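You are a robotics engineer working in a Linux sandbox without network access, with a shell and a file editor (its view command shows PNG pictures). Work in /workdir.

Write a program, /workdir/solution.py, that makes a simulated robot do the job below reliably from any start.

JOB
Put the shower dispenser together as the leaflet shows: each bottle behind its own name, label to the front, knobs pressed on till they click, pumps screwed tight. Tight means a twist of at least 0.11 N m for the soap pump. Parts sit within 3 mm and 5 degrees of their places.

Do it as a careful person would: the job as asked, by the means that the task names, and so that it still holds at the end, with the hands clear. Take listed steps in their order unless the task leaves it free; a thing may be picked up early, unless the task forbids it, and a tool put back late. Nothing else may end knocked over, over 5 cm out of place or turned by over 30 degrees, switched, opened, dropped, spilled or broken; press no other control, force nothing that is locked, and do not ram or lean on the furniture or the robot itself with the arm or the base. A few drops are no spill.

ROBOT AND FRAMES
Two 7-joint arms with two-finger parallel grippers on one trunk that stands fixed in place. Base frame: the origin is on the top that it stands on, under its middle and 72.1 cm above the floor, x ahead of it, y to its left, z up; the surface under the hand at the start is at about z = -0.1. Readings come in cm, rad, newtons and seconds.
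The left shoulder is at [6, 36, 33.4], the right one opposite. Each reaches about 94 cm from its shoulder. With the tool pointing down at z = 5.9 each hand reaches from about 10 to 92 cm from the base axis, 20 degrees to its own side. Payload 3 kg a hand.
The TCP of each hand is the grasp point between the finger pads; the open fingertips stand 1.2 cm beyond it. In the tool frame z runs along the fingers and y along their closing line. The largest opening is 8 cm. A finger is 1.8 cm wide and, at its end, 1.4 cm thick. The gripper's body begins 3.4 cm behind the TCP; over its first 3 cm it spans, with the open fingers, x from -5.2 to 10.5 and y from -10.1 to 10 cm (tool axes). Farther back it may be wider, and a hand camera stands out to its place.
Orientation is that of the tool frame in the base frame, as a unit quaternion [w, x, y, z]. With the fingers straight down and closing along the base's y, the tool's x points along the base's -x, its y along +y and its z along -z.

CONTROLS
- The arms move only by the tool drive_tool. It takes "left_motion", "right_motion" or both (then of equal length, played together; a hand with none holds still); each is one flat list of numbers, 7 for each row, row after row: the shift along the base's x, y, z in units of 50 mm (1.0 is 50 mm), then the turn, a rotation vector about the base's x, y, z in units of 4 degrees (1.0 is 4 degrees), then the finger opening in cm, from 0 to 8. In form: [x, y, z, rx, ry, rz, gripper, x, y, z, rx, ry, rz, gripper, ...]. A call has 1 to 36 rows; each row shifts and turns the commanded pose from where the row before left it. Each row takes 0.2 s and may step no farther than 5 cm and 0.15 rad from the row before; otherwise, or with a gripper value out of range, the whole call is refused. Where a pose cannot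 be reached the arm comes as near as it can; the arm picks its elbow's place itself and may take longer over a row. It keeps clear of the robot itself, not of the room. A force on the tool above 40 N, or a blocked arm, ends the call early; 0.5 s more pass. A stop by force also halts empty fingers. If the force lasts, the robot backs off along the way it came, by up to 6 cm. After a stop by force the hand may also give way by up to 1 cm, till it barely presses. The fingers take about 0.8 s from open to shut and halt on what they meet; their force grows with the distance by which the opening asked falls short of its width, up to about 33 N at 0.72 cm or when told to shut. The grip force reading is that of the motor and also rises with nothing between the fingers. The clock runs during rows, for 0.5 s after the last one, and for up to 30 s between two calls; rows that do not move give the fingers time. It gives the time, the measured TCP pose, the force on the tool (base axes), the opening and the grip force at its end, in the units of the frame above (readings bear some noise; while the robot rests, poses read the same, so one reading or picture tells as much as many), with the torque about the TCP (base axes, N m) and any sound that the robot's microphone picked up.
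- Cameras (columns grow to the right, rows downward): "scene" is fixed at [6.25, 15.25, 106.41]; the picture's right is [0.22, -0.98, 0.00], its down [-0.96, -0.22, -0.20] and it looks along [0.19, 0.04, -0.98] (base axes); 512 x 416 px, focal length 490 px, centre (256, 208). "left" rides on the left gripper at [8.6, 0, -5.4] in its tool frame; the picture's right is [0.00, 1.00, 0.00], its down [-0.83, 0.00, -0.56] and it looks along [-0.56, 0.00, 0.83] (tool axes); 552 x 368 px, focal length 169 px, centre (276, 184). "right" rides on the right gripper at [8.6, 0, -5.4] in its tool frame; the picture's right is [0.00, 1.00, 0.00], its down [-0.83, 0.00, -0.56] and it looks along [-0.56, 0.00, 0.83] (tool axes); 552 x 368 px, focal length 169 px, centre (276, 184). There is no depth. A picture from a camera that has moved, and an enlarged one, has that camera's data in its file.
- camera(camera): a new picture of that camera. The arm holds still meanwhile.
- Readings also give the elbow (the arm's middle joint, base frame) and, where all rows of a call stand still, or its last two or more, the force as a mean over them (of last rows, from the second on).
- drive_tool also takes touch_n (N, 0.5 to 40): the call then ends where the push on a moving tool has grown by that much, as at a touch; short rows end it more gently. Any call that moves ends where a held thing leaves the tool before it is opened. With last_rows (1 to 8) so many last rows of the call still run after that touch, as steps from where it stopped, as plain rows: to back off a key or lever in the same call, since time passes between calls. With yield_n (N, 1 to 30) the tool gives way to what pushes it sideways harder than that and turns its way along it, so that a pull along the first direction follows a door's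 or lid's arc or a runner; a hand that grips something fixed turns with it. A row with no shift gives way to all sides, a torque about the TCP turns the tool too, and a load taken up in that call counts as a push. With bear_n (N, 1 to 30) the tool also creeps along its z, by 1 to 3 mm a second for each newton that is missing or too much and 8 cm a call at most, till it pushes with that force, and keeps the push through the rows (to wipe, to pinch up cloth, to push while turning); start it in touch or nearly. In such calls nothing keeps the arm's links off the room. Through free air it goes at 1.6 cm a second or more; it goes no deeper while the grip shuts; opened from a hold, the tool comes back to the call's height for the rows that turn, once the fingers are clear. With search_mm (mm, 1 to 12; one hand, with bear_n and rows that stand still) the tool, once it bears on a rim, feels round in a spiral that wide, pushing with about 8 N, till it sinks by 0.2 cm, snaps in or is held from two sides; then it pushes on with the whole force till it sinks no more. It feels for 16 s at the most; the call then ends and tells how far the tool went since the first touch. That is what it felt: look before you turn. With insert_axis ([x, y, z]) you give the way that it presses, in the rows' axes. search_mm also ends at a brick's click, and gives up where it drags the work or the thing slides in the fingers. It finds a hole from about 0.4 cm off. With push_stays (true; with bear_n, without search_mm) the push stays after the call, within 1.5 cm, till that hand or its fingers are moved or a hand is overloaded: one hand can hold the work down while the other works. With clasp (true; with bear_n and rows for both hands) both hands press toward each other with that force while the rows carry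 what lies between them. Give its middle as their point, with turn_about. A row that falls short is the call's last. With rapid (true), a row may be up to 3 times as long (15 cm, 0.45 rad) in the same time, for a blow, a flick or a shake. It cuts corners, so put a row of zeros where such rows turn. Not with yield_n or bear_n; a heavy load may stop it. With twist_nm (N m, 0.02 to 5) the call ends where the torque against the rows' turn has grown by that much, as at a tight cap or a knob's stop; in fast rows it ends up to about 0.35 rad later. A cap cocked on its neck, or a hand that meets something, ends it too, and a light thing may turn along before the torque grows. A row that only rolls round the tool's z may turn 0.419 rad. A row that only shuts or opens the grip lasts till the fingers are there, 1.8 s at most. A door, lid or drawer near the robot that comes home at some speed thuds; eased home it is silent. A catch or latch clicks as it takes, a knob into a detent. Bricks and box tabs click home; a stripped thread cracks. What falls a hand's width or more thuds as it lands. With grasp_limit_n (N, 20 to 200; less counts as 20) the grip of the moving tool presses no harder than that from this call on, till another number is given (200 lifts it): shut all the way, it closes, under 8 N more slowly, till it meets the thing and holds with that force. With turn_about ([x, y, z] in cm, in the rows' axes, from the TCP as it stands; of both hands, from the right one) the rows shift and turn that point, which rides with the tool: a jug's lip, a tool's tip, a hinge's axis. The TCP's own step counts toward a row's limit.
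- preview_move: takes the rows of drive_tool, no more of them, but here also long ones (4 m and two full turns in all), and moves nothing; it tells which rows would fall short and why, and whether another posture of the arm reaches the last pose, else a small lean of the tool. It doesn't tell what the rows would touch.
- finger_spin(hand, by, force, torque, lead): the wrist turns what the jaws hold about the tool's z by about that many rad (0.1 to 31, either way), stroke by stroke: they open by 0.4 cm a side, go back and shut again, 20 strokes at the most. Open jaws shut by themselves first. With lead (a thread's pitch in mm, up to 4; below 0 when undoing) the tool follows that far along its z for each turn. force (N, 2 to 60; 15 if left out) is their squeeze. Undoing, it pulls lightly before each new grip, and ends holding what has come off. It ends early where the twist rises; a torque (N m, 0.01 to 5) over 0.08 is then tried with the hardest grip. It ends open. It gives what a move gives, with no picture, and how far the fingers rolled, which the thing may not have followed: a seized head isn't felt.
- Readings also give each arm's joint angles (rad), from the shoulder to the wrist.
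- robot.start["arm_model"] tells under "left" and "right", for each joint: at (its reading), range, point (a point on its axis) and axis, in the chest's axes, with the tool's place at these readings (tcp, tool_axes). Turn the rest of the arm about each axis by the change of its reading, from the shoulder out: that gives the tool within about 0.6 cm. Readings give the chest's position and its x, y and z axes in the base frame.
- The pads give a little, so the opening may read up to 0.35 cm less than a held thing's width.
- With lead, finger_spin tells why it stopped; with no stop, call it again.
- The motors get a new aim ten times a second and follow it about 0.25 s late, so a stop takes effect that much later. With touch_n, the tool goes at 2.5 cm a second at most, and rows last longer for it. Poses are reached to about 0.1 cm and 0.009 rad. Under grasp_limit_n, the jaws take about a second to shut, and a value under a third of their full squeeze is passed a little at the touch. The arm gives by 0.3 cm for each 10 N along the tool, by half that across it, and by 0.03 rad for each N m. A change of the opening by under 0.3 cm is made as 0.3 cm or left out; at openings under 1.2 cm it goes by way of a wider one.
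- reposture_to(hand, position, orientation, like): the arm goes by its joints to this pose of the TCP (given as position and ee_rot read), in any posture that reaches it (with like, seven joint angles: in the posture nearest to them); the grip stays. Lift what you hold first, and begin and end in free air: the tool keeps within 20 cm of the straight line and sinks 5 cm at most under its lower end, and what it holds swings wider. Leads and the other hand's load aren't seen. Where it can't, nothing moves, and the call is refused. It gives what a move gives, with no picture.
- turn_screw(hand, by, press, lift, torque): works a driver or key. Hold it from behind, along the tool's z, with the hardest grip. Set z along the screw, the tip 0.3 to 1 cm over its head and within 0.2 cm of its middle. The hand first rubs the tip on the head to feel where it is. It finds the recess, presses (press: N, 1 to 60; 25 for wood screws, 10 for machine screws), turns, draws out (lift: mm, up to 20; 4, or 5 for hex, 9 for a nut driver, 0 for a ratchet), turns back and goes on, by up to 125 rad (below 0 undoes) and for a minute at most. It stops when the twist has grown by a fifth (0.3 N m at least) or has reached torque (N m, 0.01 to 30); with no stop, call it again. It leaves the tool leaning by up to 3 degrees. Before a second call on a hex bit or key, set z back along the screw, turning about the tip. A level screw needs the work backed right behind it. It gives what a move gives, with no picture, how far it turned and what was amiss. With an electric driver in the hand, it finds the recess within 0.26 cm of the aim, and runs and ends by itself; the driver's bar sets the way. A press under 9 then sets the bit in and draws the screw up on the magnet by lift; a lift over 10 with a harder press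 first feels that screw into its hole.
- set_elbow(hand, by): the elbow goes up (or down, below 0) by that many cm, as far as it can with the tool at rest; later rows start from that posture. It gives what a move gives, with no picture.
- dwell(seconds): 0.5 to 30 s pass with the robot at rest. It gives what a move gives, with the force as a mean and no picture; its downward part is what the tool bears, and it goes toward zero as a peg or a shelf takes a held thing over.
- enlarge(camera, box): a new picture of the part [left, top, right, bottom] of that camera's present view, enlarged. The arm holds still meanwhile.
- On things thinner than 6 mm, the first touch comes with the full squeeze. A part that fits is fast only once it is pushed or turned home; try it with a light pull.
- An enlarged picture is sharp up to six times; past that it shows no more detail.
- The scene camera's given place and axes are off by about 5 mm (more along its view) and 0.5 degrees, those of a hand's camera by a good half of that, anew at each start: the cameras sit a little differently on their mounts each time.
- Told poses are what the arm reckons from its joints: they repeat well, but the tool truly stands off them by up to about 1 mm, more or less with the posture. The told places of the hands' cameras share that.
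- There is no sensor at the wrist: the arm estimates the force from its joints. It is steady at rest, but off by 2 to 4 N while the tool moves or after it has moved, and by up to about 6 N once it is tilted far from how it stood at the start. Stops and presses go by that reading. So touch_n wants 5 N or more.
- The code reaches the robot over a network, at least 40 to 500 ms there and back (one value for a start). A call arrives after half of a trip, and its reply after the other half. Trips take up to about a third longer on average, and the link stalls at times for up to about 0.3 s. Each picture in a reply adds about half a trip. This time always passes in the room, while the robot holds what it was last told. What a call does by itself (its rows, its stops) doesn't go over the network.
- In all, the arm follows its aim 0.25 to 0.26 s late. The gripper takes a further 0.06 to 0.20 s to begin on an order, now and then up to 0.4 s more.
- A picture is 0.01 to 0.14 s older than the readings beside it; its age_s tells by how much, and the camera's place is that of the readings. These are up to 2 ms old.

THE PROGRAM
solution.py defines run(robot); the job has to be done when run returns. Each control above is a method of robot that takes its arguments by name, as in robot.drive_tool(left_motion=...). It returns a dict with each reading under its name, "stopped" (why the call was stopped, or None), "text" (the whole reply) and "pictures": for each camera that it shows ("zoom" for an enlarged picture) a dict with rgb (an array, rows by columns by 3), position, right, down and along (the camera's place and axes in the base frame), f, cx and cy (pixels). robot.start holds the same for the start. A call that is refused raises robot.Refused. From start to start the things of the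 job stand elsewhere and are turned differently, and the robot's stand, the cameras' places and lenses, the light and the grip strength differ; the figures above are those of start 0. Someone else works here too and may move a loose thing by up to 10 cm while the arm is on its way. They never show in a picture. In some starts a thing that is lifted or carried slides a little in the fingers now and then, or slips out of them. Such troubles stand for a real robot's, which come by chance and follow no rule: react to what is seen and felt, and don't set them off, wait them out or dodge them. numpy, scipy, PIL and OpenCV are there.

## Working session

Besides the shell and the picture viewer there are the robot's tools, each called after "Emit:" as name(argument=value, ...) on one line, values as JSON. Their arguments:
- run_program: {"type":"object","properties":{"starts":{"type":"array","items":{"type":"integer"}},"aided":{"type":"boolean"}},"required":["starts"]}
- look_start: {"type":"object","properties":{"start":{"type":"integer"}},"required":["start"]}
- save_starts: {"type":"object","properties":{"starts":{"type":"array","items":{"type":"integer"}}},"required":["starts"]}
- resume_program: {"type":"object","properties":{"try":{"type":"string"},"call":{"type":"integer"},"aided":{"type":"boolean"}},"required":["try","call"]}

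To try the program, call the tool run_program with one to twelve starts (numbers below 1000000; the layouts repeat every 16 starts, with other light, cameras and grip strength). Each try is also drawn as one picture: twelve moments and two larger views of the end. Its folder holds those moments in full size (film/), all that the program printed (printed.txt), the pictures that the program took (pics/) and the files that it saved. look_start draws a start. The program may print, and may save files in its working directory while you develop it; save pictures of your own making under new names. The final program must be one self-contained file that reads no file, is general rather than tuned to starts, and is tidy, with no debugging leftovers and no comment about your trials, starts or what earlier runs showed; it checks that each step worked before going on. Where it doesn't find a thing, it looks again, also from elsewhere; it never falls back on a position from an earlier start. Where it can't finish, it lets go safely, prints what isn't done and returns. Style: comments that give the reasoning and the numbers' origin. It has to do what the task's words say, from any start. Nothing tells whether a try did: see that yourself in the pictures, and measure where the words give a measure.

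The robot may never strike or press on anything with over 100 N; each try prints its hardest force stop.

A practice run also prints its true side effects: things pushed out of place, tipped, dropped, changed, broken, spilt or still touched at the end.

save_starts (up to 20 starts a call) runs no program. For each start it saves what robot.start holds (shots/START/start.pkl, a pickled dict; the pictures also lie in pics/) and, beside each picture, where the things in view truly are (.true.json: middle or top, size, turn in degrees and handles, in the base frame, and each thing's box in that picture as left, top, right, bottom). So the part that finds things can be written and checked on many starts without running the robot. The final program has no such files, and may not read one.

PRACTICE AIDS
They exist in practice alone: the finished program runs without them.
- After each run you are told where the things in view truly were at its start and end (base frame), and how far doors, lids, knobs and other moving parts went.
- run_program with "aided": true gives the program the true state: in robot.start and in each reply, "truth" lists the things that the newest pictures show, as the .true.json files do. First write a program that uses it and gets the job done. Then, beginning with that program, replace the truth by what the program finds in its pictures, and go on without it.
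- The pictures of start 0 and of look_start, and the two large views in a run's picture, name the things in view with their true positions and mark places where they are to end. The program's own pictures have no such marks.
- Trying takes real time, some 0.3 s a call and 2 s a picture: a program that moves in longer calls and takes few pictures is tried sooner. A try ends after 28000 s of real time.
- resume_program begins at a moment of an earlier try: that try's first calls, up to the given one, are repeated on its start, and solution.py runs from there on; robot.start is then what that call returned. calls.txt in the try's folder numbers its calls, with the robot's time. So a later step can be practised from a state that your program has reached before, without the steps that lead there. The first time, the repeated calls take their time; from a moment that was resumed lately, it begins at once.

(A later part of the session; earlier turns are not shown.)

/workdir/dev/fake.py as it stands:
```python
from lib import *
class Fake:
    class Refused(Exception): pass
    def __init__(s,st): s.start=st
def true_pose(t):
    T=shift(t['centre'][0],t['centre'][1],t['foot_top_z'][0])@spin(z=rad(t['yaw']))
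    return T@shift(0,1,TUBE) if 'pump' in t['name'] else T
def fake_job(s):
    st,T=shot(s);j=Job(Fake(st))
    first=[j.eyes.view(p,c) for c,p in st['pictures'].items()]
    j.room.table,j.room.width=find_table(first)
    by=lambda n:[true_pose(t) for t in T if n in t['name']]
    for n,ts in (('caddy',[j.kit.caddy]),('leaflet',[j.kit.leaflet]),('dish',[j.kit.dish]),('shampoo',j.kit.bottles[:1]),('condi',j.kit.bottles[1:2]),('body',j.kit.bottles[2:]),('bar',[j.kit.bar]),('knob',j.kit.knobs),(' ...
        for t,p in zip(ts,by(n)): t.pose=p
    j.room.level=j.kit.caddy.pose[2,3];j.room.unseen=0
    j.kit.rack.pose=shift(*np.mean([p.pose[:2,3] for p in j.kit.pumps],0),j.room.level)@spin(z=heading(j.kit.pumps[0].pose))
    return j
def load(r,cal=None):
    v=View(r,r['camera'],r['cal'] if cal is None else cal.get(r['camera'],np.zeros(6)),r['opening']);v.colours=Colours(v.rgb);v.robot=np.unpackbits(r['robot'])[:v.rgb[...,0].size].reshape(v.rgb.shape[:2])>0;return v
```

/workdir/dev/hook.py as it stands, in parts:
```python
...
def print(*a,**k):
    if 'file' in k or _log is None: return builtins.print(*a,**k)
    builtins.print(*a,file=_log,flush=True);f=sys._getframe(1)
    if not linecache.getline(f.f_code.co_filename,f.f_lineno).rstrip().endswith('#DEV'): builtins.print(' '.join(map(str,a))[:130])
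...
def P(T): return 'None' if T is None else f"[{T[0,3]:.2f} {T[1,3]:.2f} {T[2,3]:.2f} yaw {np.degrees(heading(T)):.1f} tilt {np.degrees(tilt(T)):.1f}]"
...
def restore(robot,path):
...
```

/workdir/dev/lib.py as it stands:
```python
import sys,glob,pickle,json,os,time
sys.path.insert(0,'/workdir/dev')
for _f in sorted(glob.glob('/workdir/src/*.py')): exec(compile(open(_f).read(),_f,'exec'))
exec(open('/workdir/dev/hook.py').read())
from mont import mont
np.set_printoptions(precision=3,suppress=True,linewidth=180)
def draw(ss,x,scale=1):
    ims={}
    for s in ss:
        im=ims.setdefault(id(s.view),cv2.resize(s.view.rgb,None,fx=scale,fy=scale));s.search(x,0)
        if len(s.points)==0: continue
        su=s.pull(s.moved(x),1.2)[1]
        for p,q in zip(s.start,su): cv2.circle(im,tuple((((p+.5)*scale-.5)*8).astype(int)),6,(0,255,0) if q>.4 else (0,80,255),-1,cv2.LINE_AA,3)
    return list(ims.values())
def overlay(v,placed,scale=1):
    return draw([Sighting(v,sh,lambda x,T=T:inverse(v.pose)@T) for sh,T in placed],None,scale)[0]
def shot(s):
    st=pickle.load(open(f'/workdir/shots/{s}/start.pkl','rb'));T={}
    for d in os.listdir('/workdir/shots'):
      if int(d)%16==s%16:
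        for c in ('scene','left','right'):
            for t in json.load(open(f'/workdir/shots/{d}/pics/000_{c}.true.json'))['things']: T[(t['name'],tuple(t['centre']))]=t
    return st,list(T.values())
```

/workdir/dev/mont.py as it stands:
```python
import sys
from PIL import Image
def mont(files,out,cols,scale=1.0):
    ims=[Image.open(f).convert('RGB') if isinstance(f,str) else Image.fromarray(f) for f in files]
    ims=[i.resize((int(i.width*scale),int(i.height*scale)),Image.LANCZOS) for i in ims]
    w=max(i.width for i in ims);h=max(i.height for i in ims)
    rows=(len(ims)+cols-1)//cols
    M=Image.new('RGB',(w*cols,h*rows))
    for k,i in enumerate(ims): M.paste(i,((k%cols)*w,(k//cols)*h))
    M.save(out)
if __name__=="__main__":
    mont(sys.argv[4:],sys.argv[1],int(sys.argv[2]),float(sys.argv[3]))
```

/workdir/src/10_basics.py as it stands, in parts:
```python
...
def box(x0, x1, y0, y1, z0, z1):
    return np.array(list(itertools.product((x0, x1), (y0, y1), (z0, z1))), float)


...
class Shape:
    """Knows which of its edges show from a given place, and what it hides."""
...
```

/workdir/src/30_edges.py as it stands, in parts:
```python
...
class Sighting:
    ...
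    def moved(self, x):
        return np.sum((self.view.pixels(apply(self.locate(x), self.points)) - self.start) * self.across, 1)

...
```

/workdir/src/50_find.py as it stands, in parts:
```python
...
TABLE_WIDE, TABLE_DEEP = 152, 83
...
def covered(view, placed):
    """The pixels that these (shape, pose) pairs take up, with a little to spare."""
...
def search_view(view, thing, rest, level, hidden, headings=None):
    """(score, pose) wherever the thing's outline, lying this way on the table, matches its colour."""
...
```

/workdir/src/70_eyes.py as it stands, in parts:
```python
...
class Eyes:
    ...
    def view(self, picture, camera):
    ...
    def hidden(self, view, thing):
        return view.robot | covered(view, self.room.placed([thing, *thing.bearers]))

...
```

```bash
cd /workdir
for s in 1 9 14; do echo "=== $s"; sed -n '/checkpoint 1 /,$p' runs/027_start$s/log.txt | grep -v "checkpoint t\|legs\|no clear way" | cut -c1-170 | head -60; done
```

```text
=== 1
checkpoint 1 call 80
find shampoo bottle 0.28 [24.17 51.60 -0.28 yaw 33.6 tilt 0.0]
shampoo bottle: the label of the shampoo bottle was not seen
TROUBLE at call 84
find shampoo bottle 0.55 [20.23 53.09 -0.28 yaw 8.1 tilt 0.0]
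   label shampoo bottle [0. 0. 0. 0.] [0. 0. 0. 0.] [ 0.  0.  0. -0.]
find shampoo bottle 0.27 [24.21 51.59 -0.28 yaw 34.3 tilt 0.0]
shampoo bottle: the label of the shampoo bottle was not seen
TROUBLE at call 91
find shampoo bottle 0.55 [20.19 53.10 -0.28 yaw 7.6 tilt 0.0]
   label shampoo bottle [0. 0. 0. 0.] [0. 0. 0. 0.] [ 0.  0.  0. -0.]
find shampoo bottle 0.26 [24.33 51.52 -0.28 yaw 33.3 tilt 0.0]
shampoo bottle: the label of the shampoo bottle was not seen
TROUBLE at call 98
find shampoo bottle 0.53 [20.21 53.11 -0.28 yaw 8.1 tilt 0.0]
   label shampoo bottle [0. 0. 0. 0.] [0. 0. 0. 0.] [ 0.  0.  0. -0.]
find shampoo bottle 0.27 [24.30 51.53 -0.28 yaw 34.1 tilt 0.0]
shampoo bottle: the label of the shampoo bottle was not seen
TROUBLE at call 105
find shampoo bottle 0.53 [20.16 53.10 -0.28 yaw 8.2 tilt 0.0]
   label shampoo bottle [0. 0. 0. 0.] [0. 0. 0. 0.] [ 0.  0.  0. -0.]
find shampoo bottle 0.26 [24.54 51.45 -0.27 yaw 30.5 tilt 0.0]
shampoo bottle: the label of the shampoo bottle was not seen
TROUBLE at call 112
find shampoo bottle 0.53 [20.18 53.11 -0.28 yaw 7.7 tilt 0.0]
   label shampoo bottle [0. 0. 0. 0.] [0. 0. 0. 0.] [ 0.  0.  0. -0.]
find shampoo bottle 0.28 [24.19 51.59 -0.28 yaw 34.4 tilt 0.0]
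shampoo bottle: the label of the shampoo bottle was not seen
TROUBLE at call 119
find shampoo bottle 0.52 [20.21 53.09 -0.28 yaw 8.2 tilt 0.0]
   label shampoo bottle [0. 0. 0. 0.] [0. 0. 0. 0.] [ 0.  0.  0. -0.]
find shampoo bottle 0.26 [24.31 51.51 -0.28 yaw 33.1 tilt 0.0]
shampoo bottle: the label of the shampoo bottle was not seen
TROUBLE at call 126
find shampoo bottle 0.53 [20.22 53.10 -0.28 yaw 7.8 tilt 0.0]
   label shampoo bottle [0. 0. 0. 0.] [0. 0. 0. 0.] [ 0.  0.  0. -0.]
find shampoo bottle 0.26 [24.43 51.48 -0.28 yaw 32.0 tilt 0.0]
shampoo bottle: the label of the shampoo bottle was not seen
TROUBLE at call 133
Stopped: the shampoo bottle could not be fitted.
Not done: shampoo bottle, conditioner bottle, body wash bottle, locking bar, knob, knob, pump, pump, pump
cpu 26.901438625
=== 9
checkpoint 1 call 91
find shampoo bottle 0.62 [6.20 9.46 -0.32 yaw -8.1 tilt 0.0]
   label shampoo bottle [0. 1. 0. 0.] [1121. 1427.    0.    0.] [ 1. -1.  0.  0.]
take shampoo bottle right 2.03 [0.00 0.00 10.70 yaw 60.0 tilt 162.8] [ 0.44  0.51  1.03  2.36 -0.39  0.81 -2.27]
take shampoo bottle right 2.54 [0.00 0.00 10.70 yaw -120.0 tilt 145.6] [1.27 0.4  0.19 2.17 0.26 1.12 0.38]
find shampoo bottle 0.78 [6.14 9.47 -0.32 yaw 82.6 tilt 0.0]
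   label shampoo bottle [0. 0. 0. 0.] [0. 0. 0. 0.] [ 1. -1.  0.  0.]
   width 2.35
   grip [-0.12  0.09  0.09] [-0.35 -0.62  0.22] 0.75
   POSTURE [ 1.94 -0.05 -0.14  0.2  -0.45  3.01  0.01] [ 1.67 -0.33 -0.03  0.72 -0.18  2.77  0.12]
   no way reposture_to was refused: it found no way there; nothing moved
   grip [ 0.07 -0.04  0.01] [ 2.97  0.87 -2.92] 0.84
   lowered [0.06 0.03 -0.15 yaw -0.1 tilt 0.2] [-3.3 -1.6  2.6] True
take shampoo bottle right 0.99 [0.00 0.00 10.70 yaw -120.0 tilt 180.0] [-0.26  0.37 -0.    2.24  0.    0.53 -0.39]
find shampoo bottle 0.66 [58.61 -50.03 -0.34 yaw 37.2 tilt 0.0]
   label shampoo bottle [0. 0. 0. 0.] [1300.    0.    0.    0.] [ 1. -1.  0.  0.]
   width 2.38
   grip [-0.14 -0.08  0.08] [ 0.02  0.43 -0.53] 0.85
   caddy [0.02 -0.06 -0.00 yaw 0.0 tilt 0.0] 0.71
   grip [-0.   -0.04  0.02] [-0.05  0.16 -0.32] 0.85
   lowered [-0.08 0.04 -0.09 yaw -0.0 tilt 0.5] [-2.2 -2.6  7.5] True
   caddy [0.00 0.00 -0.04 yaw 0.1 tilt 0.0] 0.73
   seat shampoo bottle [-0.02 -0.05 -0.07 yaw 0.7 tilt 0.2] 0.83
   label shampoo bottle [0.   0.   0.   0.92] [1405.    0.    0. 1060.] [ 1.   -1.    0.   -0.84]
checkpoint 2 call 162
find conditioner bottle 0.61 [-4.05 19.57 -0.31 yaw 13.7 tilt 0.0]
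   label conditioner bottle [0. 0. 0. 0.] [   0. 2385.    0.    0.] [ 0.    1.   -0.13 -0.02]
take conditioner bottle right 3.45 [0.00 0.00 10.70 yaw -60.0 tilt 180.0] [-0.14 -1.4   1.7   2.05  1.47  1.37  0.2 ]
take conditioner bottle right 3.5 [0.00 0.00 10.70 yaw -0.0 tilt 180.0] [-0.17 -1.23  1.79  2.06  1.36  1.23 -0.83]
take conditioner bottle right 3.51 [0.00 0.00 10.70 yaw -30.0 tilt 180.0] [-0.14 -1.42  1.69  2.05  1.49  1.4  -0.32]
take conditioner bottle left 3.87 [0.00 0.00 10.70 yaw 120.0 tilt 145.6] [ 2.06 -0.17  0.15  2.97 -0.09  0.93 -0.1 ]
find conditioner bottle 0.84 [-3.75 19.62 -0.31 yaw 13.4 tilt 0.0]
   label conditioner bottle [0. 0. 0. 0.] [0. 0. 0. 0.] [ 1.   -0.13 -0.02  0.  ]
   width 2.35
   grip [-0.05 -0.03  0.04] [-0.26  0.04 -0.22] 0.84
   grip [-0.02 -0.02  0.02] [-0.26  0.02  0.29] 0.83
   lowered [-0.03 -0.04 -0.09 yaw 0.1 tilt 0.2] [-0.2  2.1 -1.3] True
take conditioner bottle left 0.84 [0.00 0.00 10.70 yaw 180.0 tilt 180.0] [ 2.57 -0.05 -0.    2.89 -0.    0.3   1.13]
find conditioner bottle 0.74 [-23.31 17.39 -0.33 yaw 8.4 tilt 0.0]
   label conditioner bottle [0.   0.   0.   0.98] [   0.    0.    0. 1866.] [ 1.   -0.13 -0.02 -0.97]
   width 2.23
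   grip [-0.04  0.04  0.03] [ 0.03  0.22 -0.09] 0.8
   grip [-0.01  0.   -0.01] [-0.02 -0.02 -0.03] 0.83
   lowered [0.07 0.03 -0.05 yaw 0.1 tilt 0.1] [0.7 1.7 0.9] True
take conditioner bottle left 0.51 [0.00 0.00 10.70 yaw 150.0 tilt 180.0] [ 2.22  0.05  0.2   2.75 -0.03  0.34 -0.04]
find conditioner bottle 0.78 [-23.58 10.19 -0.32 yaw 67.3 tilt 0.0]
   label conditioner bottle [0.   0.   0.   0.99] [   0.    0.    0. 1323.] [ 1.   -0.13 -0.02 -0.97]
   width 2.38
conditioner bottle: the conditioner bottle slipped out of the fingers
TROUBLE at call 235
find conditioner bottle 0.53 [-24.25 16.63 -0.30 yaw 20.4 tilt 0.0]
   label conditioner bottle [0. 0. 0. 0.] [0. 0. 0. 0.] [ 0. -0. -0. -0.]
find conditioner bottle 0.28 [-25.79 16.15 -0.30 yaw 17.9 tilt 0.0]
conditioner bottle: the label of the conditioner bottle was not seen
TROUBLE at call 243
find conditioner bottle 0.41 [-25.20 19.12 -0.30 yaw 23.5 tilt 0.0]
   label conditioner bottle [0. 0. 0. 0.] [0. 0. 0. 0.] [ 0. -0. -0. -0.]
find conditioner bottle 0.28 [-26.16 17.63 -0.30 yaw 8.5 tilt 0.0]
conditioner bottle: the label of the conditioner bottle was not seen
TROUBLE at call 250
=== 14
checkpoint 1 call 85
find shampoo bottle 0.66 [12.11 5.97 -0.75 yaw 2.9 tilt 0.0]
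   label shampoo bottle [0. 0. 0. 0.] [   0.    0.    0. 1899.] [ 0.07 -0.    0.    1.  ]
take shampoo bottle right 1.25 [0.00 0.00 10.70 yaw -30.0 tilt 162.8] [1.39 0.21 0.01 2.45 0.12 0.77 0.2 ]
find shampoo bottle 0.0 None
shampoo bottle: the shampoo bottle is not where it was
TROUBLE at call 99
find shampoo bottle 0.6 [12.27 6.05 -0.75 yaw 89.9 tilt 0.0]
   label shampoo bottle [0. 0. 0. 0.] [0. 0. 0. 0.] [ 0.  0. -0.  0.]
find shampoo bottle 0.66 [12.12 5.95 -0.75 yaw 3.0 tilt 0.0]
   label shampoo bottle [0. 0. 0. 0.] [   0.    0. 1874.    0.] [0. 0. 1. 0.]
take shampoo bottle right 1.45 [0.00 0.00 10.70 yaw -90.0 tilt 162.8] [ 1.38  0.16 -0.    2.57  0.57  0.56  0.82]
find shampoo bottle 0.7 [12.31 5.99 -0.73 yaw 2.8 tilt 0.0]
   label shampoo bottle [0. 0. 0. 0.] [1336.    0.    0.    0.] [1. 0. 0. 0.]
   width 2.21
   grip [-0.04 -0.01 -0.02] [0.07 0.2  0.2 ] 0.8
   caddy [0.03 -0.01 0.03 yaw 0.1 tilt 0.0] 0.75
   grip [ 0.02 -0.02 -0.01] [ 0.17 -0.08 -0.41] 0.81
   lowered [0.01 0.02 -0.07 yaw 0.2 tilt 0.2] [-1.6  1.2 -0.1] True
   caddy [-0.02 -0.00 -0.01 yaw 0.1 tilt 0.0] 0.74
   seat shampoo bottle [0.04 -0.03 -0.10 yaw -0.6 tilt 0.5] 0.84
   label shampoo bottle [0. 0. 0. 0.] [1877.    0.    0.    0.] [1. 0. 0. 0.]
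checkpoint 2 call 144
find conditioner bottle 0.72 [24.42 13.58 -0.72 yaw 23.9 tilt 0.0]
   label conditioner bottle [0. 0. 0. 0.] [   0.    0. 1686.    0.] [ 0.    0.    1.   -0.14]
take conditioner bottle right 1.07 [0.00 0.00 10.70 yaw -90.0 tilt 162.8] [1.09 0.42 0.07 2.12 0.23 0.84 0.57]
find conditioner bottle 0.77 [24.45 13.59 -0.72 yaw 23.8 tilt 0.0]
   label conditioner bottle [0. 0. 0. 0.] [1310.    0.    0.    0.] [ 1.   -0.14  0.    0.  ]
   width 2.21
   grip [-0.02 -0.06  0.  ] [ 0.05  0.11 -0.17] 0.82
   caddy [-0.01 -0.02 -0.02 yaw -0.1 tilt 0.0] 0.76
   grip [ 0.01  0.04 -0.01] [ 0.08  0.15 -0.03] 0.81
   lowered [-0.00 -0.03 -0.01 yaw 0.2 tilt 0.1] [-0.1 -1.2  2.4] True
   caddy [-0.00 -0.03 0.00 yaw -0.0 tilt 0.0] 0.74
   seat conditioner bottle [-0.01 -0.04 0.04 yaw 0.3 tilt 0.1] 0.85
   label conditioner bottle [0.   0.   0.   0.84] [1419.    0.    0. 1074.] [ 1.   -0.14  0.   -0.67]
checkpoint 3 call 181
find body wash bottle 0.16 [15.51 -3.81 -0.74 yaw 4.0 tilt 0.0]
body wash bottle: the label of the body wash bottle was not seen
TROUBLE at call 187
find body wash bottle 0.32 [13.99 -3.94 -0.75 yaw 5.6 tilt 0.0]
   label body wash bottle [0. 0. 0. 0.] [0. 0. 0. 0.] [ 0. -0. -0. -0.]
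find body wash bottle 0.17 [15.49 -3.80 -0.74 yaw 4.1 tilt 0.0]
body wash bottle: the label of the body wash bottle was not seen
TROUBLE at call 194
find body wash bottle 0.33 [13.96 -3.94 -0.75 yaw 5.6 tilt 0.0]
   label body wash bottle [0. 0. 0. 0.] [0. 0. 0. 0.] [ 0. -0. -0. -0.]
find body wash bottle 0.17 [15.49 -3.82 -0.74 yaw 4.3 tilt 0.0]
body wash bottle: the label of the body wash bottle was not seen
TROUBLE at call 201
find body wash bottle 0.33 [13.98 -3.95 -0.75 yaw 5.5 tilt 0.0]
   label body wash bottle [0. 0. 0. 0.] [0. 0. 0. 0.] [ 0. -0. -0. -0.]
find body wash bottle 0.16 [15.49 -3.83 -0.74 yaw 4.0 tilt 0.0]
body wash bottle: the label of the body wash bottle was not seen
TROUBLE at call 208
find body wash bottle 0.32 [13.98 -3.94 -0.75 yaw 5.3 tilt 0.0]
   label body wash bottle [0. 0. 0. 0.] [0. 0. 0. 0.] [ 0. -0. -0. -0.]
find body wash bottle 0.16 [15.49 -3.82 -0.74 yaw 4.1 tilt 0.0]
body wash bottle: the label of the body wash bottle was not seen
TROUBLE at call 215
```

```bash
cd /workdir && grep -B3 -A3 "left the tool" runs/027_start*/trace.txt | cut -c10-260; grep -h "force on the tool\|blocked" runs/027_start14/trace.txt | grep -v "changed by as much" | cut -c1-400; head -20 runs/027_start11/log.txt | cut -c1-200; grep -B1 "TRUTH dispenser" runs/027_start11/trace.txt | cut -c1-200
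```

```text
start10/trace.txt-68 123.4 drive_tool {'right_motion': ([-0.05, 0.02, -1.56, 0.13, -0.34, 0.15], 4, 1.7), 'touch_n': 7.0} -> [23.46, -49.06, 1.1] F [-0.2, 1.6, -0.8] M [-0.25, 0.01, 0.08] w 1.68 0.1 head pan, tilt: [-0.25, 1.108]
start10/trace.txt-69 125.2 drive_tool {'right_motion': ([0.0, 0.0, 0.0, 0.0, 0.0, 0.0], 4, 0.0)} -> [23.46, -49.06, 1.11] F [-0.3, 1.7, -0.6] M [-0.27, -0.01, 0.05] w 0.23 31.1 head pan, tilt: [-0.25, 1.108]
start10/trace.txt-70 126.5 drive_tool {'right_motion': ([0.0, 0.0, 1.59, 0.0, 0.0, 0.0], 2, 0.0), 'touch_n': 12.0} -> [23.44, -49.03, 2.76] F [0.2, 0.2, -2.9] M [-0.16, 0.1, -0.03] w 0.23 31.4 head pan, tilt: [-0.25, 1.108]
start10/trace.txt:71 128.1 drive_tool {'right_motion': ([-0.87, 0.02, 18.62, -2.19, -27.03, 8.7], 8, 0.0)} -> [22.84, -48.96, 14.7] F [-1.5, 0.6, -2.4] M [-0.16, -0.17, -0.22] w 0.0 24.2 head pan, tilt: [-0.25, 1.108] | stopped in row 6 (right hand): 
start10/trace.txt-72 129.7 drive_tool {'right_motion': ([0.0, 0.0, 0.0, 0.0, 0.0, 0.0], 4, 1.0)} -> [22.84, -48.98, 14.66] F [-1.0, 1.5, -2.0] M [-0.22, -0.11, -0.24] w 1.01 0.0 head pan, tilt: [-0.25, 1.108]
start10/trace.txt-73 130.5 drive_tool {'right_motion': ([0.0, 0.0, 1.0, 0.0, 0.0, 0.0], 1, 1.0)} -> [22.82, -48.98, 15.72] F [-0.2, 1.4, -2.4] M [-0.25, 0.02, -0.25] w 1.01 0.0 head pan, tilt: [-0.25, 1.108]
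start10/trace.txt-74 133.8 reposture_to {'hand': 'right', 'position': [24.54, -70.67, 25.8]} -> [24.54, -70.65, 25.82] F [0.9, -1.3, -0.4] M [-0.11, 0.15, -0.16] w 1.01 0.1 head pan, tilt: [-0.25, 1.108]

start5/trace.txt-75 None enlarge {'camera': 'right', 'box': [62, 0, 552, 327]} -> None F None M None w None None 
start5/trace.txt-76 116.5 reposture_to {'hand': 'right', 'position': [53.18, -60.71, 19.07]} -> [53.14, -60.71, 19.03] F [-0.2, 1.4, -1.5] M [-0.06, -0.13, 0.01] w 0.2 44.5 
start5/trace.txt-77 None preview_move {'right_motion': ([0.04, 0.0, 0.04, -0.02, 0.08, 0.17], 16, 0.0)} -> None F None M None w None None every row is in reach
start5/trace.txt:78 120.3 drive_tool {'right_motion': ([0.04, 0.0, -15.45, -0.02, 0.08, 0.17], 7, 0.0), 'touch_n': 12.0} -> [53.21, -60.75, 10.63] F [0.8, 0.0, -0.2] M [0.2, -0.11, -0.01] w 0.0 34.2 stopped in row 4 (right hand): the held thing left t
start5/trace.txt-79 121.8 drive_tool {'right_motion': ([0.0, 0.0, 0.0, 0.0, 0.0, 0.0], 4, 1.0)} -> [53.23, -60.76, 10.67] F [0.7, 0.3, -0.3] M [0.06, -0.08, -0.08] w 1.0 0.0 
start5/trace.txt-80 124.2 drive_tool {'right_motion': ([0.0, 0.0, 8.36, 0.0, 0.0, 0.0], 9, 1.0)} -> [53.18, -60.72, 18.99] F [1.5, 0.8, 0.1] M [-0.18, 0.03, -0.03] w 1.0 0.1 
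start5/trace.txt-81 125.7 reposture_to {'hand': 'right', 'position': [54.63, -59.58, 29.02]} -> [54.62, -59.52, 29.05] F [0.7, -0.1, -0.3] M [-0.01, -0.29, 0.02] w 1.0 0.1 

start5/trace.txt-148 232.3 drive_tool {'right_motion': ([0.04, -0.01, -1.58, 0.18, 0.14, 0.22], 4, 1.7), 'touch_n': 7.0} -> [52.54, -58.99, 1.8] F [1.2, 0.4, 0.3] M [0.03, -0.25, 0.12] w 1.7 0.2 
start5/trace.txt-149 233.8 drive_tool {'right_motion': ([0.0, 0.0, 0.0, 0.0, 0.0, 0.0], 4, 0.0)} -> [52.54, -58.99, 1.8] F [1.2, 0.4, 0.0] M [0.0, -0.25, 0.13] w 0.2 44.2 
start5/trace.txt-150 235.0 drive_tool {'right_motion': ([0.0, 0.0, 1.6, 0.0, 0.0, 0.0], 2, 0.0), 'touch_n': 12.0} -> [52.6, -59.01, 3.43] F [0.7, 0.8, -1.9] M [-0.01, -0.1, 0.07] w 0.2 44.3 
start5/trace.txt:151 237.2 drive_tool {'right_motion': ([0.06, 0.02, 15.59, 0.07, -0.09, -0.5], 7, 0.0)} -> [52.64, -58.9, 19.04] F [0.9, 0.7, -0.1] M [0.06, -0.2, 0.1] w 0.0 34.2 heard: thud | stopped in row 7 (right hand): the held thing left the to
start5/trace.txt-152 238.9 drive_tool {'right_motion': ([0.0, 0.0, 0.0, 0.0, 0.0, 0.0], 4, 1.0)} -> [52.65, -58.9, 19.03] F [1.0, 0.8, 0.1] M [0.07, -0.18, 0.13] w 1.0 0.1 
start5/trace.txt-153 240.8 reposture_to {'hand': 'right', 'position': [53.85, -58.08, 37.02]} -> [53.84, -58.14, 37.01] F [1.8, 0.0, -0.5] M [-0.11, -0.21, 0.19] w 1.0 0.0 
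start5/trace.txt-154 241.8 dwell {'seconds': 0.5} -> [53.84, -58.14, 37.02] F [1.9, -0.2, -0.5] M [-0.1, -0.11, 0.23] w 1.0 0.0 

start9/trace.txt-232 461.8 drive_tool {'left_motion': ([0.04, -0.01, -3.14, 0.25, -0.04, -0.13], 7, 3.8), 'touch_n': 7.0} -> [-23.55, 10.16, 10.34] F [0.2, 1.9, 1.1] M [-0.21, 0.0, -0.03] w 3.83 0.2 
start9/trace.txt-233 463.7 drive_tool {'left_motion': ([0.0, 0.0, 0.0, 0.0, 0.0, 0.0], 4, 0.0)} -> [-23.55, 10.18, 10.33] F [-0.2, 1.5, 1.3] M [-0.08, 0.0, -0.02] w 2.38 35.3 
start9/trace.txt-234 465.8 drive_tool {'left_motion': ([0.0, 0.0, 3.2, 0.0, 0.0, 0.0], 4, 0.0), 'touch_n': 12.0} -> [-23.55, 10.19, 13.56] F [-1.0, -0.1, -1.7] M [0.08, -0.18, -0.07] w 2.38 35.1 
start9/trace.txt:235 467.3 drive_tool {'left_motion': ([-0.06, 0.01, 14.04, -0.07, 0.22, 0.47], 6, 0.0)} -> [-23.6, 10.18, 22.69] F [0.2, 2.2, -0.5] M [-0.13, 0.05, -0.05] w 0.0 25.5 stopped in row 4 (left hand): the held thing left the tool; the comm
start9/trace.txt-   TRUTH conditioner bottle [-25.6, 20.1, 2.3] 140.0 91
start9/trace.txt-236 469.4 drive_tool {'left_motion': ([0.0, 0.0, 0.0, 0.0, 0.0, 0.0], 4, 1.0)} -> [-23.6, 10.19, 22.72] F [-0.8, 1.8, -0.8] M [-0.09, -0.07, 0.06] w 1.0 0.0 
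start9/trace.txt-237 479.2 reposture_to {'hand': 'left', 'position': [-28.63, 15.65, 36.74]} -> [-28.6, 15.62, 36.76] F [0.0, 1.6, -1.4] M [-0.16, -0.03, -0.13] w 1.0 0.0 
57 115.1 drive_tool {'right_motion': ([0.0, 0.0, 0.0, 0.0, 0.0, 0.0], 4, 0.0)} -> [25.68, -45.03, 1.12] F [-1.4, 3.8, 0.5] M [-0.25, -0.19, 0.17] w 0.2 44.1 stops so far: 1, the hardest at 40 N | stopped in row 2 (right hand): the force on the tool passed its limit at 40 N (the readings are from after the stop); the commanded pose is now the measured one
77 150.7 drive_tool {'right_motion': ([0.0, 0.0, -1.16, 0.0, 0.0, 0.0], 4, 0.0), 'touch_n': 7.0} -> [25.81, -17.54, 1.99] F [-0.8, -0.3, 3.4] M [0.0, -0.11, -0.12] w 0.2 43.8 stops so far: 2, the hardest at 40 N | stopped in row 4 (right hand): the force on the tool passed its limit at 40 N (the readings are from after the stop); the commanded pose is now the measured one
find leaflet 0.44 [56.47 -23.38 0.00 yaw -92.5 tilt 0.0]
find caddy 0.73 [35.89 -16.69 -0.02 yaw -96.0 tilt 0.0]
cal 0.30858328322634165 {'left': array([-0.25,  0.24,  0.08,  0.95,  1.41, -0.48]), 'right': array([-0.13,  0.38, -0.39,  1.62,  0.47, -0.17]), 'scene': array([0., 0., 0., 0., 0., 0.])} [36.26 -16.40 
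names [[0.0, 0.0, 0.0], [0.0, 0.0, 0.0], [0.0, 0.0, 0.0]]
find shampoo bottle 0.51 [19.89 -0.95 0.24 yaw 3.2 tilt 0.0]
   label shampoo bottle [1.   1.   0.98 0.  ] [397.  27.  21.   0.] [-0.99 -0.07 -0.05  0.  ]
find conditioner bottle 0.46 [34.17 9.33 0.22 yaw -5.7 tilt 0.0]
   label conditioner bottle [0.99 0.   0.   0.  ] [297.   0.   0.  29.] [-0.73  0.    0.    0.07]
find body wash bottle 0.44 [27.46 1.55 0.22 yaw 10.0 tilt 0.0]
   label body wash bottle [1. 0. 0. 0.] [331.   0.   0. 112.] [-0.83  0.    0.    0.28]
find locking bar 0.32 [42.37 9.97 1.10 yaw 88.9 tilt 0.0]
find drip dish 0.42 [18.70 -31.73 0.25 yaw 69.0 tilt 0.0]
find pump 0.46 [40.87 -46.79 9.61 yaw -143.4 tilt 0.0]
find pump 0.46 [40.75 -54.08 9.62 yaw -98.6 tilt 0.0]
find pump 0.42 [41.23 -39.96 9.61 yaw -84.5 tilt 0.0]
find knob 0.42 [26.04 -48.21 0.23 yaw -4.7 tilt 0.0]
find knob 0.36 [27.94 -39.62 0.24 yaw 1.7 tilt 0.0]
names [[0.0, 0.0, 0.0], [0.0, 0.0, 0.0], [0.01, 0.0, 0.0]]
names [[0.0, 0.0, 0.0], [0.0, 0.0, 0.0], [0.01, 0.0, 0.0]]
names [[0.0, 0.0, 0.0], [0.0, 0.0, 0.0], [0.01, 0.0, 0.0]]
1 1.6 drive_tool {'left_motion': ([0.0, 0.0, 4.0, 0.0, 0.0, 0.0], 2, 8.0)} -> [62.11, -1.03, 32.52] F [-0.8, 0.1, 1.5] M [-0.07, -0.12, 0.13] w 8.0 0.0 
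   TRUTH dispenser caddy [35.6, -16.7, 5.9] -96.0 0
--
22 35.6 reposture_to {'hand': 'left', 'position': [30.73, -17.07, 17.65]} -> [30.74, -17.07, 17.68] F [-0.5, -0.8, 1.8] M [0.1, -0.13, -0.06] w 8.0 0.1 
   TRUTH dispenser caddy [31.5, -23.2, 5.9] -96.0 0
```

```bash
cd /workdir
ls runs/027_start1/pics | tail -8; ls runs/027_start14/*.jpg runs/027_start7/*.jpg | head -40; grep -n "enlarge\|camera" runs/027_start1/trace.txt | tail -3 | cut -c1-120;  python dev/mont.py /tmp/m.png 3 0.8 $(ls runs/027_start1/pics/*.png | tail -1) $(ls runs/027_start14/pics/*.png | tail -3|grep -v scene) runs/027_start14/v00[6]_pick.jpg runs/027_start7/v00[1-4]_pick.jpg  $(ls runs/027_start9/pics/*.png | tail -1)
```

```text
150_zoom.json
150_zoom.png
153_left.json
153_left.png
154_scene.json
154_scene.png
157_zoom.json
157_zoom.png
runs/027_start14/v001_pick.jpg
runs/027_start14/v002_grip.jpg
runs/027_start14/v003_caddy.jpg
runs/027_start14/v004_grip.jpg
runs/027_start14/v005_caddy.jpg
runs/027_start14/v006_seat.jpg
runs/027_start14/v007_pick.jpg
runs/027_start14/v008_pick.jpg
runs/027_start14/v009_grip.jpg
runs/027_start14/v010_caddy.jpg
runs/027_start14/v011_grip.jpg
runs/027_start14/v012_caddy.jpg
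runs/027_start14/v013_seat.jpg
runs/027_start14/v014_pick.jpg
runs/027_start14/v015_grip.jpg
runs/027_start14/v016_caddy.jpg
runs/027_start14/v017_grip.jpg
runs/027_start14/v018_caddy.jpg
runs/027_start14/v019_seat.jpg
runs/027_start7/v001_pick.jpg
runs/027_start7/v002_pick.jpg
runs/027_start7/v003_pick.jpg
runs/027_start7/v004_pick.jpg
runs/027_start7/v005_pick.jpg
runs/027_start7/v006_grip.jpg
runs/027_start7/v007_grip.jpg
runs/027_start7/v008_pick.jpg
runs/027_start7/v009_grip.jpg
runs/027_start7/v010_grip.jpg
runs/027_start7/v011_pick.jpg
runs/027_start7/v012_grip.jpg
runs/027_start7/v013_grip.jpg
runs/027_start7/v014_pick.jpg
runs/027_start7/v015_grip.jpg
runs/027_start7/v016_grip.jpg
144:129 None camera {'camera': 'left'} -> None F None M None w None None 
145:130 None camera {'camera': 'scene'} -> None F None M None w None None 
148:133 None enlarge {'camera': 'left', 'box': [211, 128, 336, 211]} -> None F None M None w None None Traceback (most recent call last):
  File "/workdir/dev/mont.py", line 12, in <module>
    mont(sys.argv[4:],sys.argv[1],int(sys.argv[2]),float(sys.argv[3]))
    ~~~~^^^^^^^^^^^^^^^^^^^^^^^^^^^^^^^^^^^^^^^^^^^^^^^^^^^^^^^^^^^^^^
  File "/workdir/dev/mont.py", line 4, in mont
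    ims=[Image.open(f).convert('RGB') if isinstance(f,str) else Image.fromarray(f) for f in files]
         ~~~~~~~~~~^^^
    fp = builtins.open(filename, "rb")
FileNotFoundError: [Errno 2] No such file or directory: 'runs/027_start14/v00[6]_pick.jpg'
```

View /tmp/m.png

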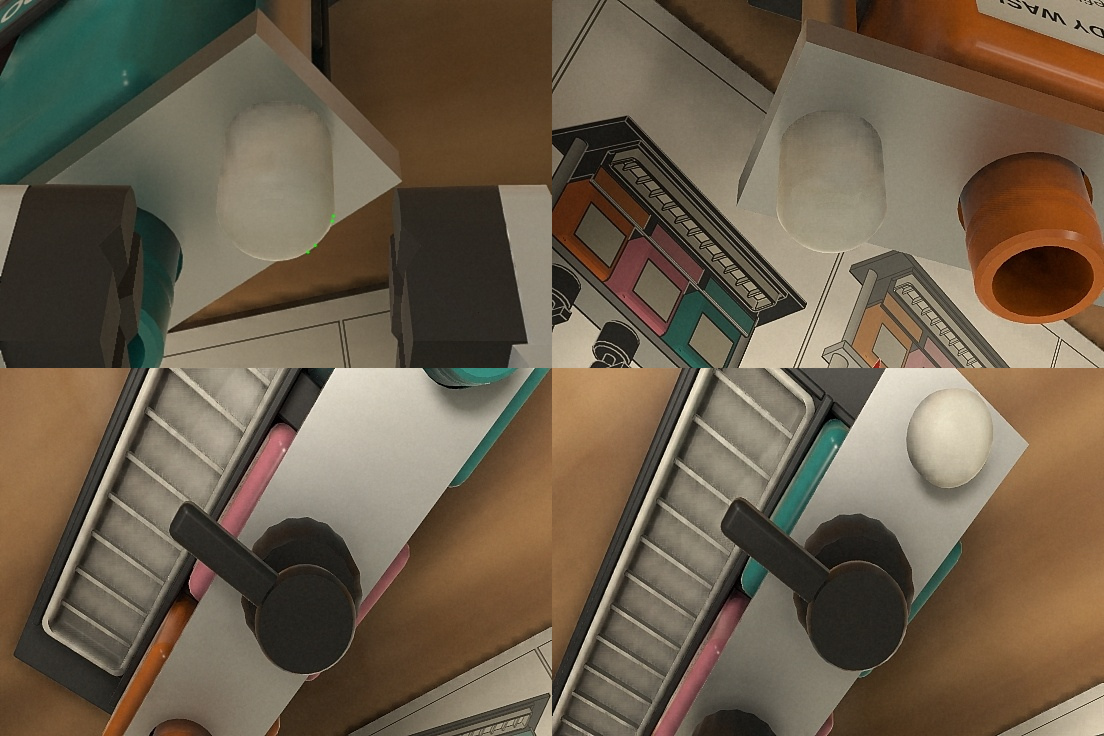

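```bash
cd /workdir && python dev/mont.py /tmp/m.png 3 0.75 $(ls runs/027_start1/pics/*.png | tail -1) $(ls runs/027_start14/pics/*.png | tail -3|grep -v scene) runs/027_start14/v007_pick.jpg runs/027_start7/v00[1-4]_pick.jpg  $(ls runs/027_start9/pics/*.png | tail -1)
```

```text
(no output)
```

View /tmp/m.png

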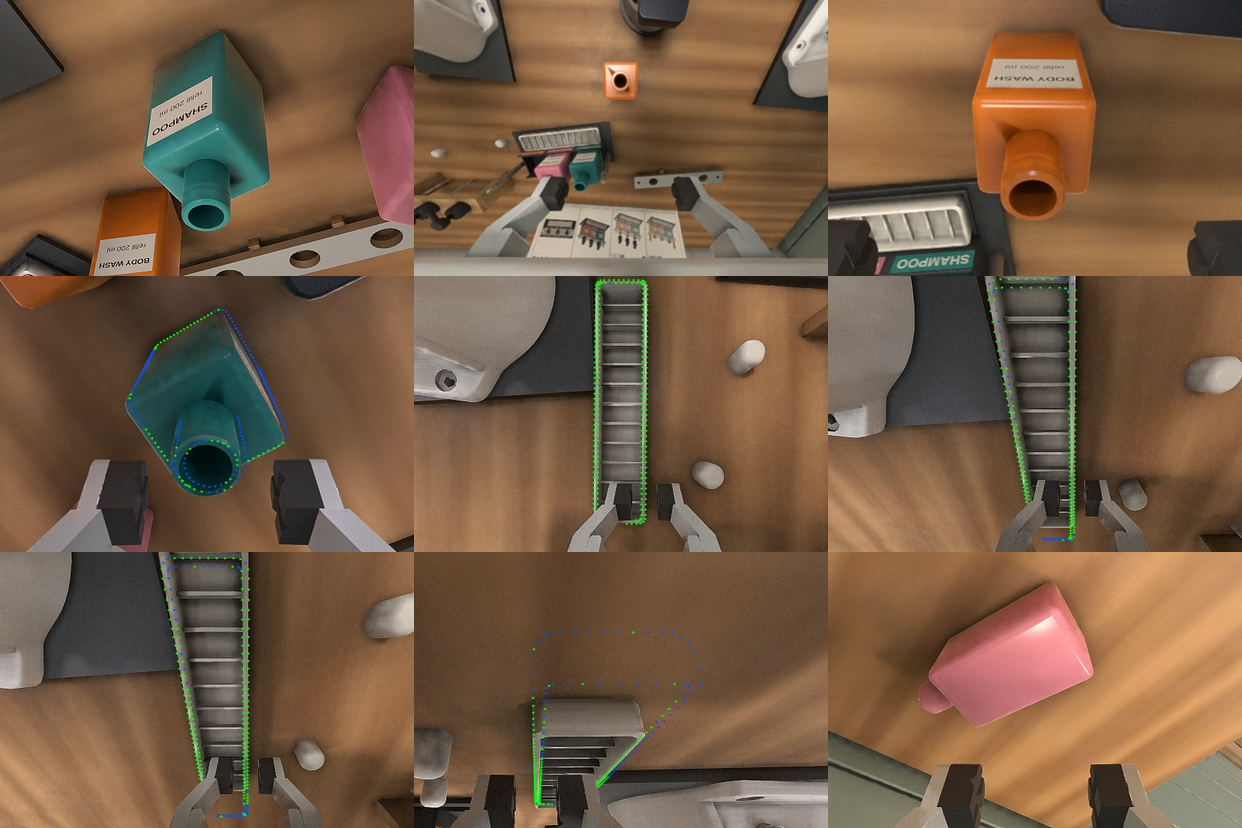

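```bash
cd /workdir && cat runs/027_start1/pics/157_zoom.json | head -c 900; echo; tail -3 runs/027_start1/calls.txt | cut -c1-200; ls runs/027_start14/*.pkl | head -30; ls runs/027_start14/pics | tr '\n' ' ' | sed 's/[0-9]*_[a-z]*.json//g'; cat dev/t3.py
```

```text
{"position": [1.24, 61.94, 29.7], "right": [0.4233, 0.906, -0.0041], "down": [0.634, -0.2929, 0.7157], "along": [0.6472, -0.3056, -0.6984], "f": 746.4, "cx": 287.0, "cy": 248.0, "age_s": 0.029}
131 220.0 s reposture_to
132 221.5 s dwell
133 221.8 s enlarge
runs/027_start14/cal.pkl
runs/027_start14/ck_0.pkl
runs/027_start14/ck_1.pkl
runs/027_start14/ck_2.pkl
runs/027_start14/ck_3.pkl
runs/027_start14/ck_t187.pkl
runs/027_start14/ck_t194.pkl
runs/027_start14/ck_t201.pkl
runs/027_start14/ck_t208.pkl
runs/027_start14/ck_t215.pkl
runs/027_start14/ck_t222.pkl
runs/027_start14/ck_t229.pkl
runs/027_start14/ck_t236.pkl
runs/027_start14/ck_t99.pkl
runs/027_start14/survey.pkl
 000_left.png  000_right.png  000_scene.png  005_left.png  010_right.png  014_right.png  019_left.png  024_zoom.png  025_zoom.png  026_zoom.png  027_zoom.png  028_zoom.png  029_left.png  035_zoom.png  036_zoom.png  037_zoom.png  041_zoom.png  042_zoom.png  043_zoom.png  044_right.png  065_right.png  069_zoom.png  077_zoom.png  085_zoom.png  088_zoom.png  105_zoom.png  106_zoom.png  111_zoom.png  119_right.png  122_zoom.png  128_right.png  129_scene.png  133_zoom.png  140_right.png  143_zoom.png  151_zoom.png  158_zoom.png  159_zoom.png  172_zoom.png  173_zoom.png  176_zoom.png  182_right.png  186_zoom.png  193_zoom.png  199_zoom.png  200_zoom.png  212_zoom.png  213_zoom.png  220_zoom.png  223_left.png  224_scene.png  227_zoom.png  230_left.png  231_scene.png  234_zoom.png  237_left.png  238_scene.png  241_zoom.png  244_left.png  245_scene.png  248_zoom.png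  251_left.png  252_scene.png  255_zoom.png  258_left.png  259_scene.png  262_zoom.png  265_left.png  266_scene.png  269_zoom.png from fake import *
for s in map(int,sys.argv[1:]):
    j=fake_job(s);b=j.body;t0=time.time();out=[];k=j.kit;H=j.handling;j.room.cruise=BOTTLE_HIGH
    for i,t in enumerate(k.bottles): t.seats=[shift((i-1)*PITCH,ROW_Y,FLOOR)]
    for t in k.parts:
        if t.pose is not None:
            pk=H.picks(t);w=H.ways(t,pk,[k.caddy.pose@x for x in k.free_seats(t)]);r='---';H.tried=[]
            m=lambda w:min([x[0] for x in w]+[np.inf]);rel=m(w)>m(pk)+2.5
            for n,(c,h,g,q) in enumerate(H.best_first(pk if rel else w)):
                way=H.way_in(h,t,t.pose,g,q,H.GAPE)
                if way: r=f"#{n} {h[0]}{c:.1f}/{180-np.degrees(tilt(g)):.0f}/{len(way)-2}";break
            out.append(f"{t.name[:2]} {'RELAY ' if rel else ''}"+r)
        t.seat=k.free_seats(t)[0];k.move_caddy(k.caddy.pose)
    print(s,' | '.join(out).replace('#0 ',''),round(time.time()-t0,1),flush=True)
```

View /workdir/runs/027_start10/film.png

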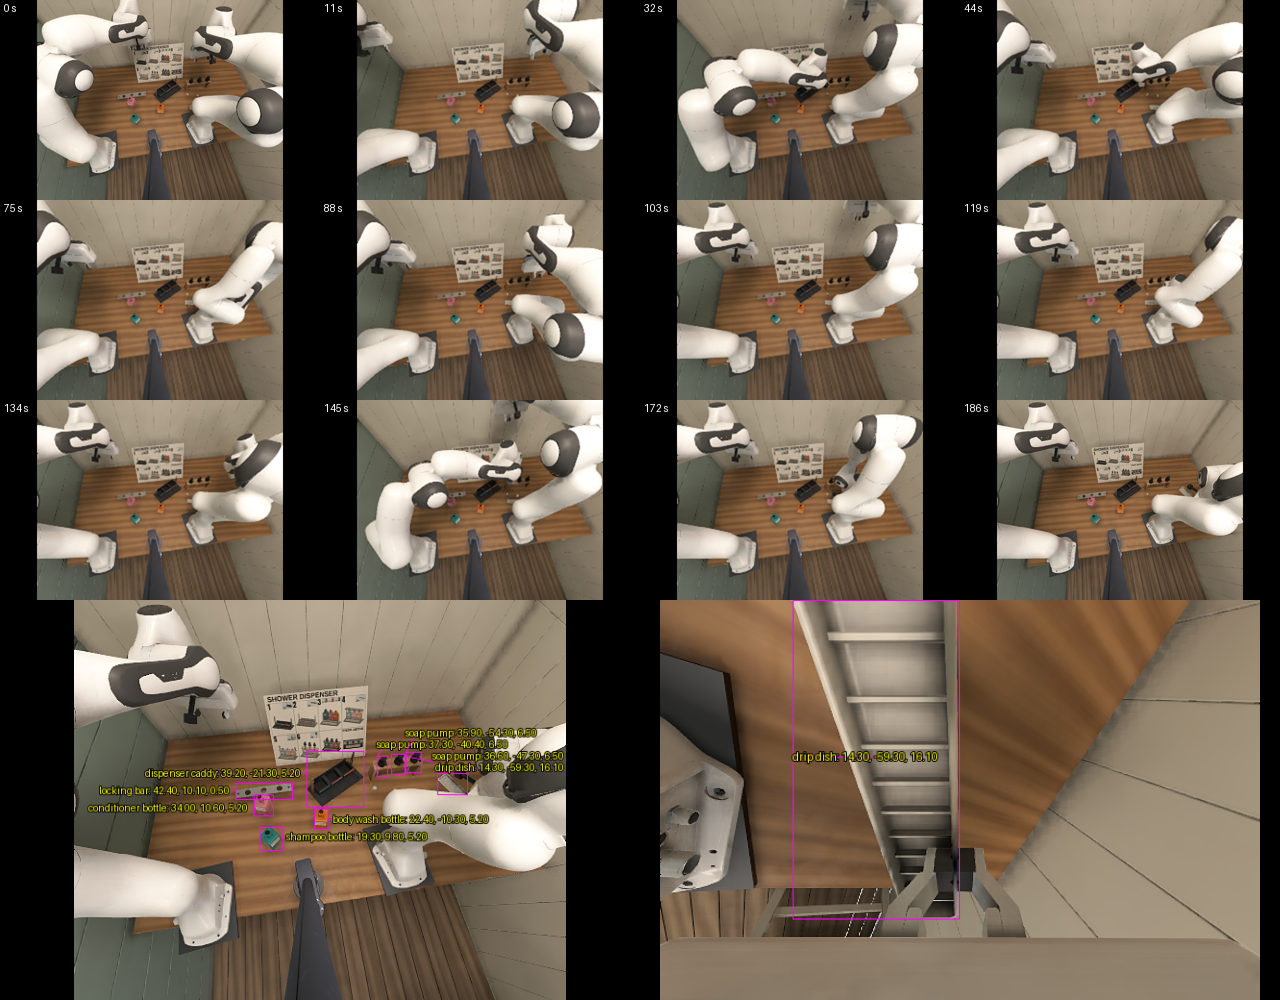

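```bash
cd /workdir && cat >> dev/fake.py <<'E'
def ck_job(path):
    c=pickle.load(open(path,'rb'));os.makedirs('/tmp/w',exist_ok=True);cwd=os.getcwd();os.chdir('/tmp/w')
    j=restore(Fake(c['readings']),os.path.join(cwd,path));os.chdir(cwd);return j
def pic(j,path,cam):
    d=json.load(open(path[:-4]+'.json'));d['rgb']=cv2.imread(path)[...,::-1];return j.eyes.view(d,cam)
E
cat > /tmp/a.py <<'E'
import sys; sys.path.insert(0,'/workdir/dev')
from fake import *
ims=[]
for r,ck,p,cam,i in (('1','t133','157_zoom','left',1),('14','t236','269_zoom','left',3),('14','t99','122_zoom','right',1)):
    j=ck_job(f'runs/027_start{r}/ck_{ck}.pkl');v=pic(j,f'runs/027_start{r}/pics/{p}.png',cam);t=j.kit.parts[i]
    g=lambda m:np.dstack([np.uint8(255*m)]*3)
    ims+=[v.rgb,g(v.colours[t.colour]),np.dstack([np.uint8(255*v.robot),np.uint8(255*j.eyes.hidden(v,t)),v.rgb[...,0]])]
mont(ims,'/tmp/m.png',3,.6)
E
python /tmp/a.py
```

```text
(no output)
```

View /tmp/m.png

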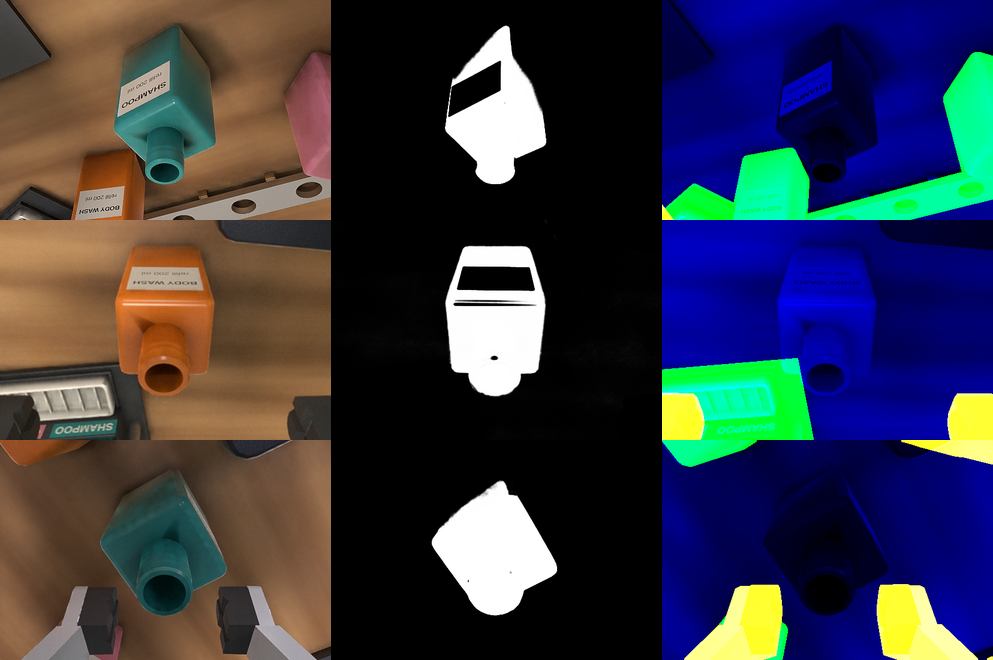

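```bash
cd /workdir && cat > /tmp/a.py <<'E'
import sys; sys.path.insert(0,'/workdir/dev')
from fake import *
ims=[]
for r,ck,p,cam,i in (('1','t133','157_zoom','left',1),('14','t236','269_zoom','left',3),('14','t99','122_zoom','right',1)):
    j=ck_job(f'runs/027_start{r}/ck_{ck}.pkl');v=pic(j,f'runs/027_start{r}/pics/{p}.png',cam);t=j.kit.parts[i]
    g=lambda m:np.dstack([np.uint8(255*m)]*3)
    top = [(Shape([box(2 - TABLE_DEEP, -1.5, 1.5 - j.room.width / 2, j.room.width / 2 - 1.5, -1, 0)], 99),j.room.table)]
    print(P(j.room.table),j.room.width,covered(v,top).mean())
    h=j.eyes.hidden(v,t)
    print([(round(s,2),P(p)) for s,p in search_view(v,t,t.rests[0],j.room.level,h)[:4]])
    ims+=[g(covered(v,top))//2+v.rgb//2]
mont(ims,'/tmp/m.png',3,.6)
E
python /tmp/a.py
```

```text
[74.50 24.50 0.00 yaw 0.0 tilt 0.0] 150 1.0
[(np.float32(0.36), '[23.60 51.40 -0.28 yaw 10.0 tilt 0.0]')]
[74.98 -11.87 0.00 yaw 5.5 tilt 0.0] 149 1.0
[(np.float32(0.49), '[16.20 -3.80 -0.74 yaw 10.0 tilt 0.0]'), (np.float32(0.45), '[16.40 -3.80 -0.74 yaw 0.0 tilt 0.0]')]
[74.98 -11.87 0.00 yaw 5.5 tilt 0.0] 149 1.0
[]
```

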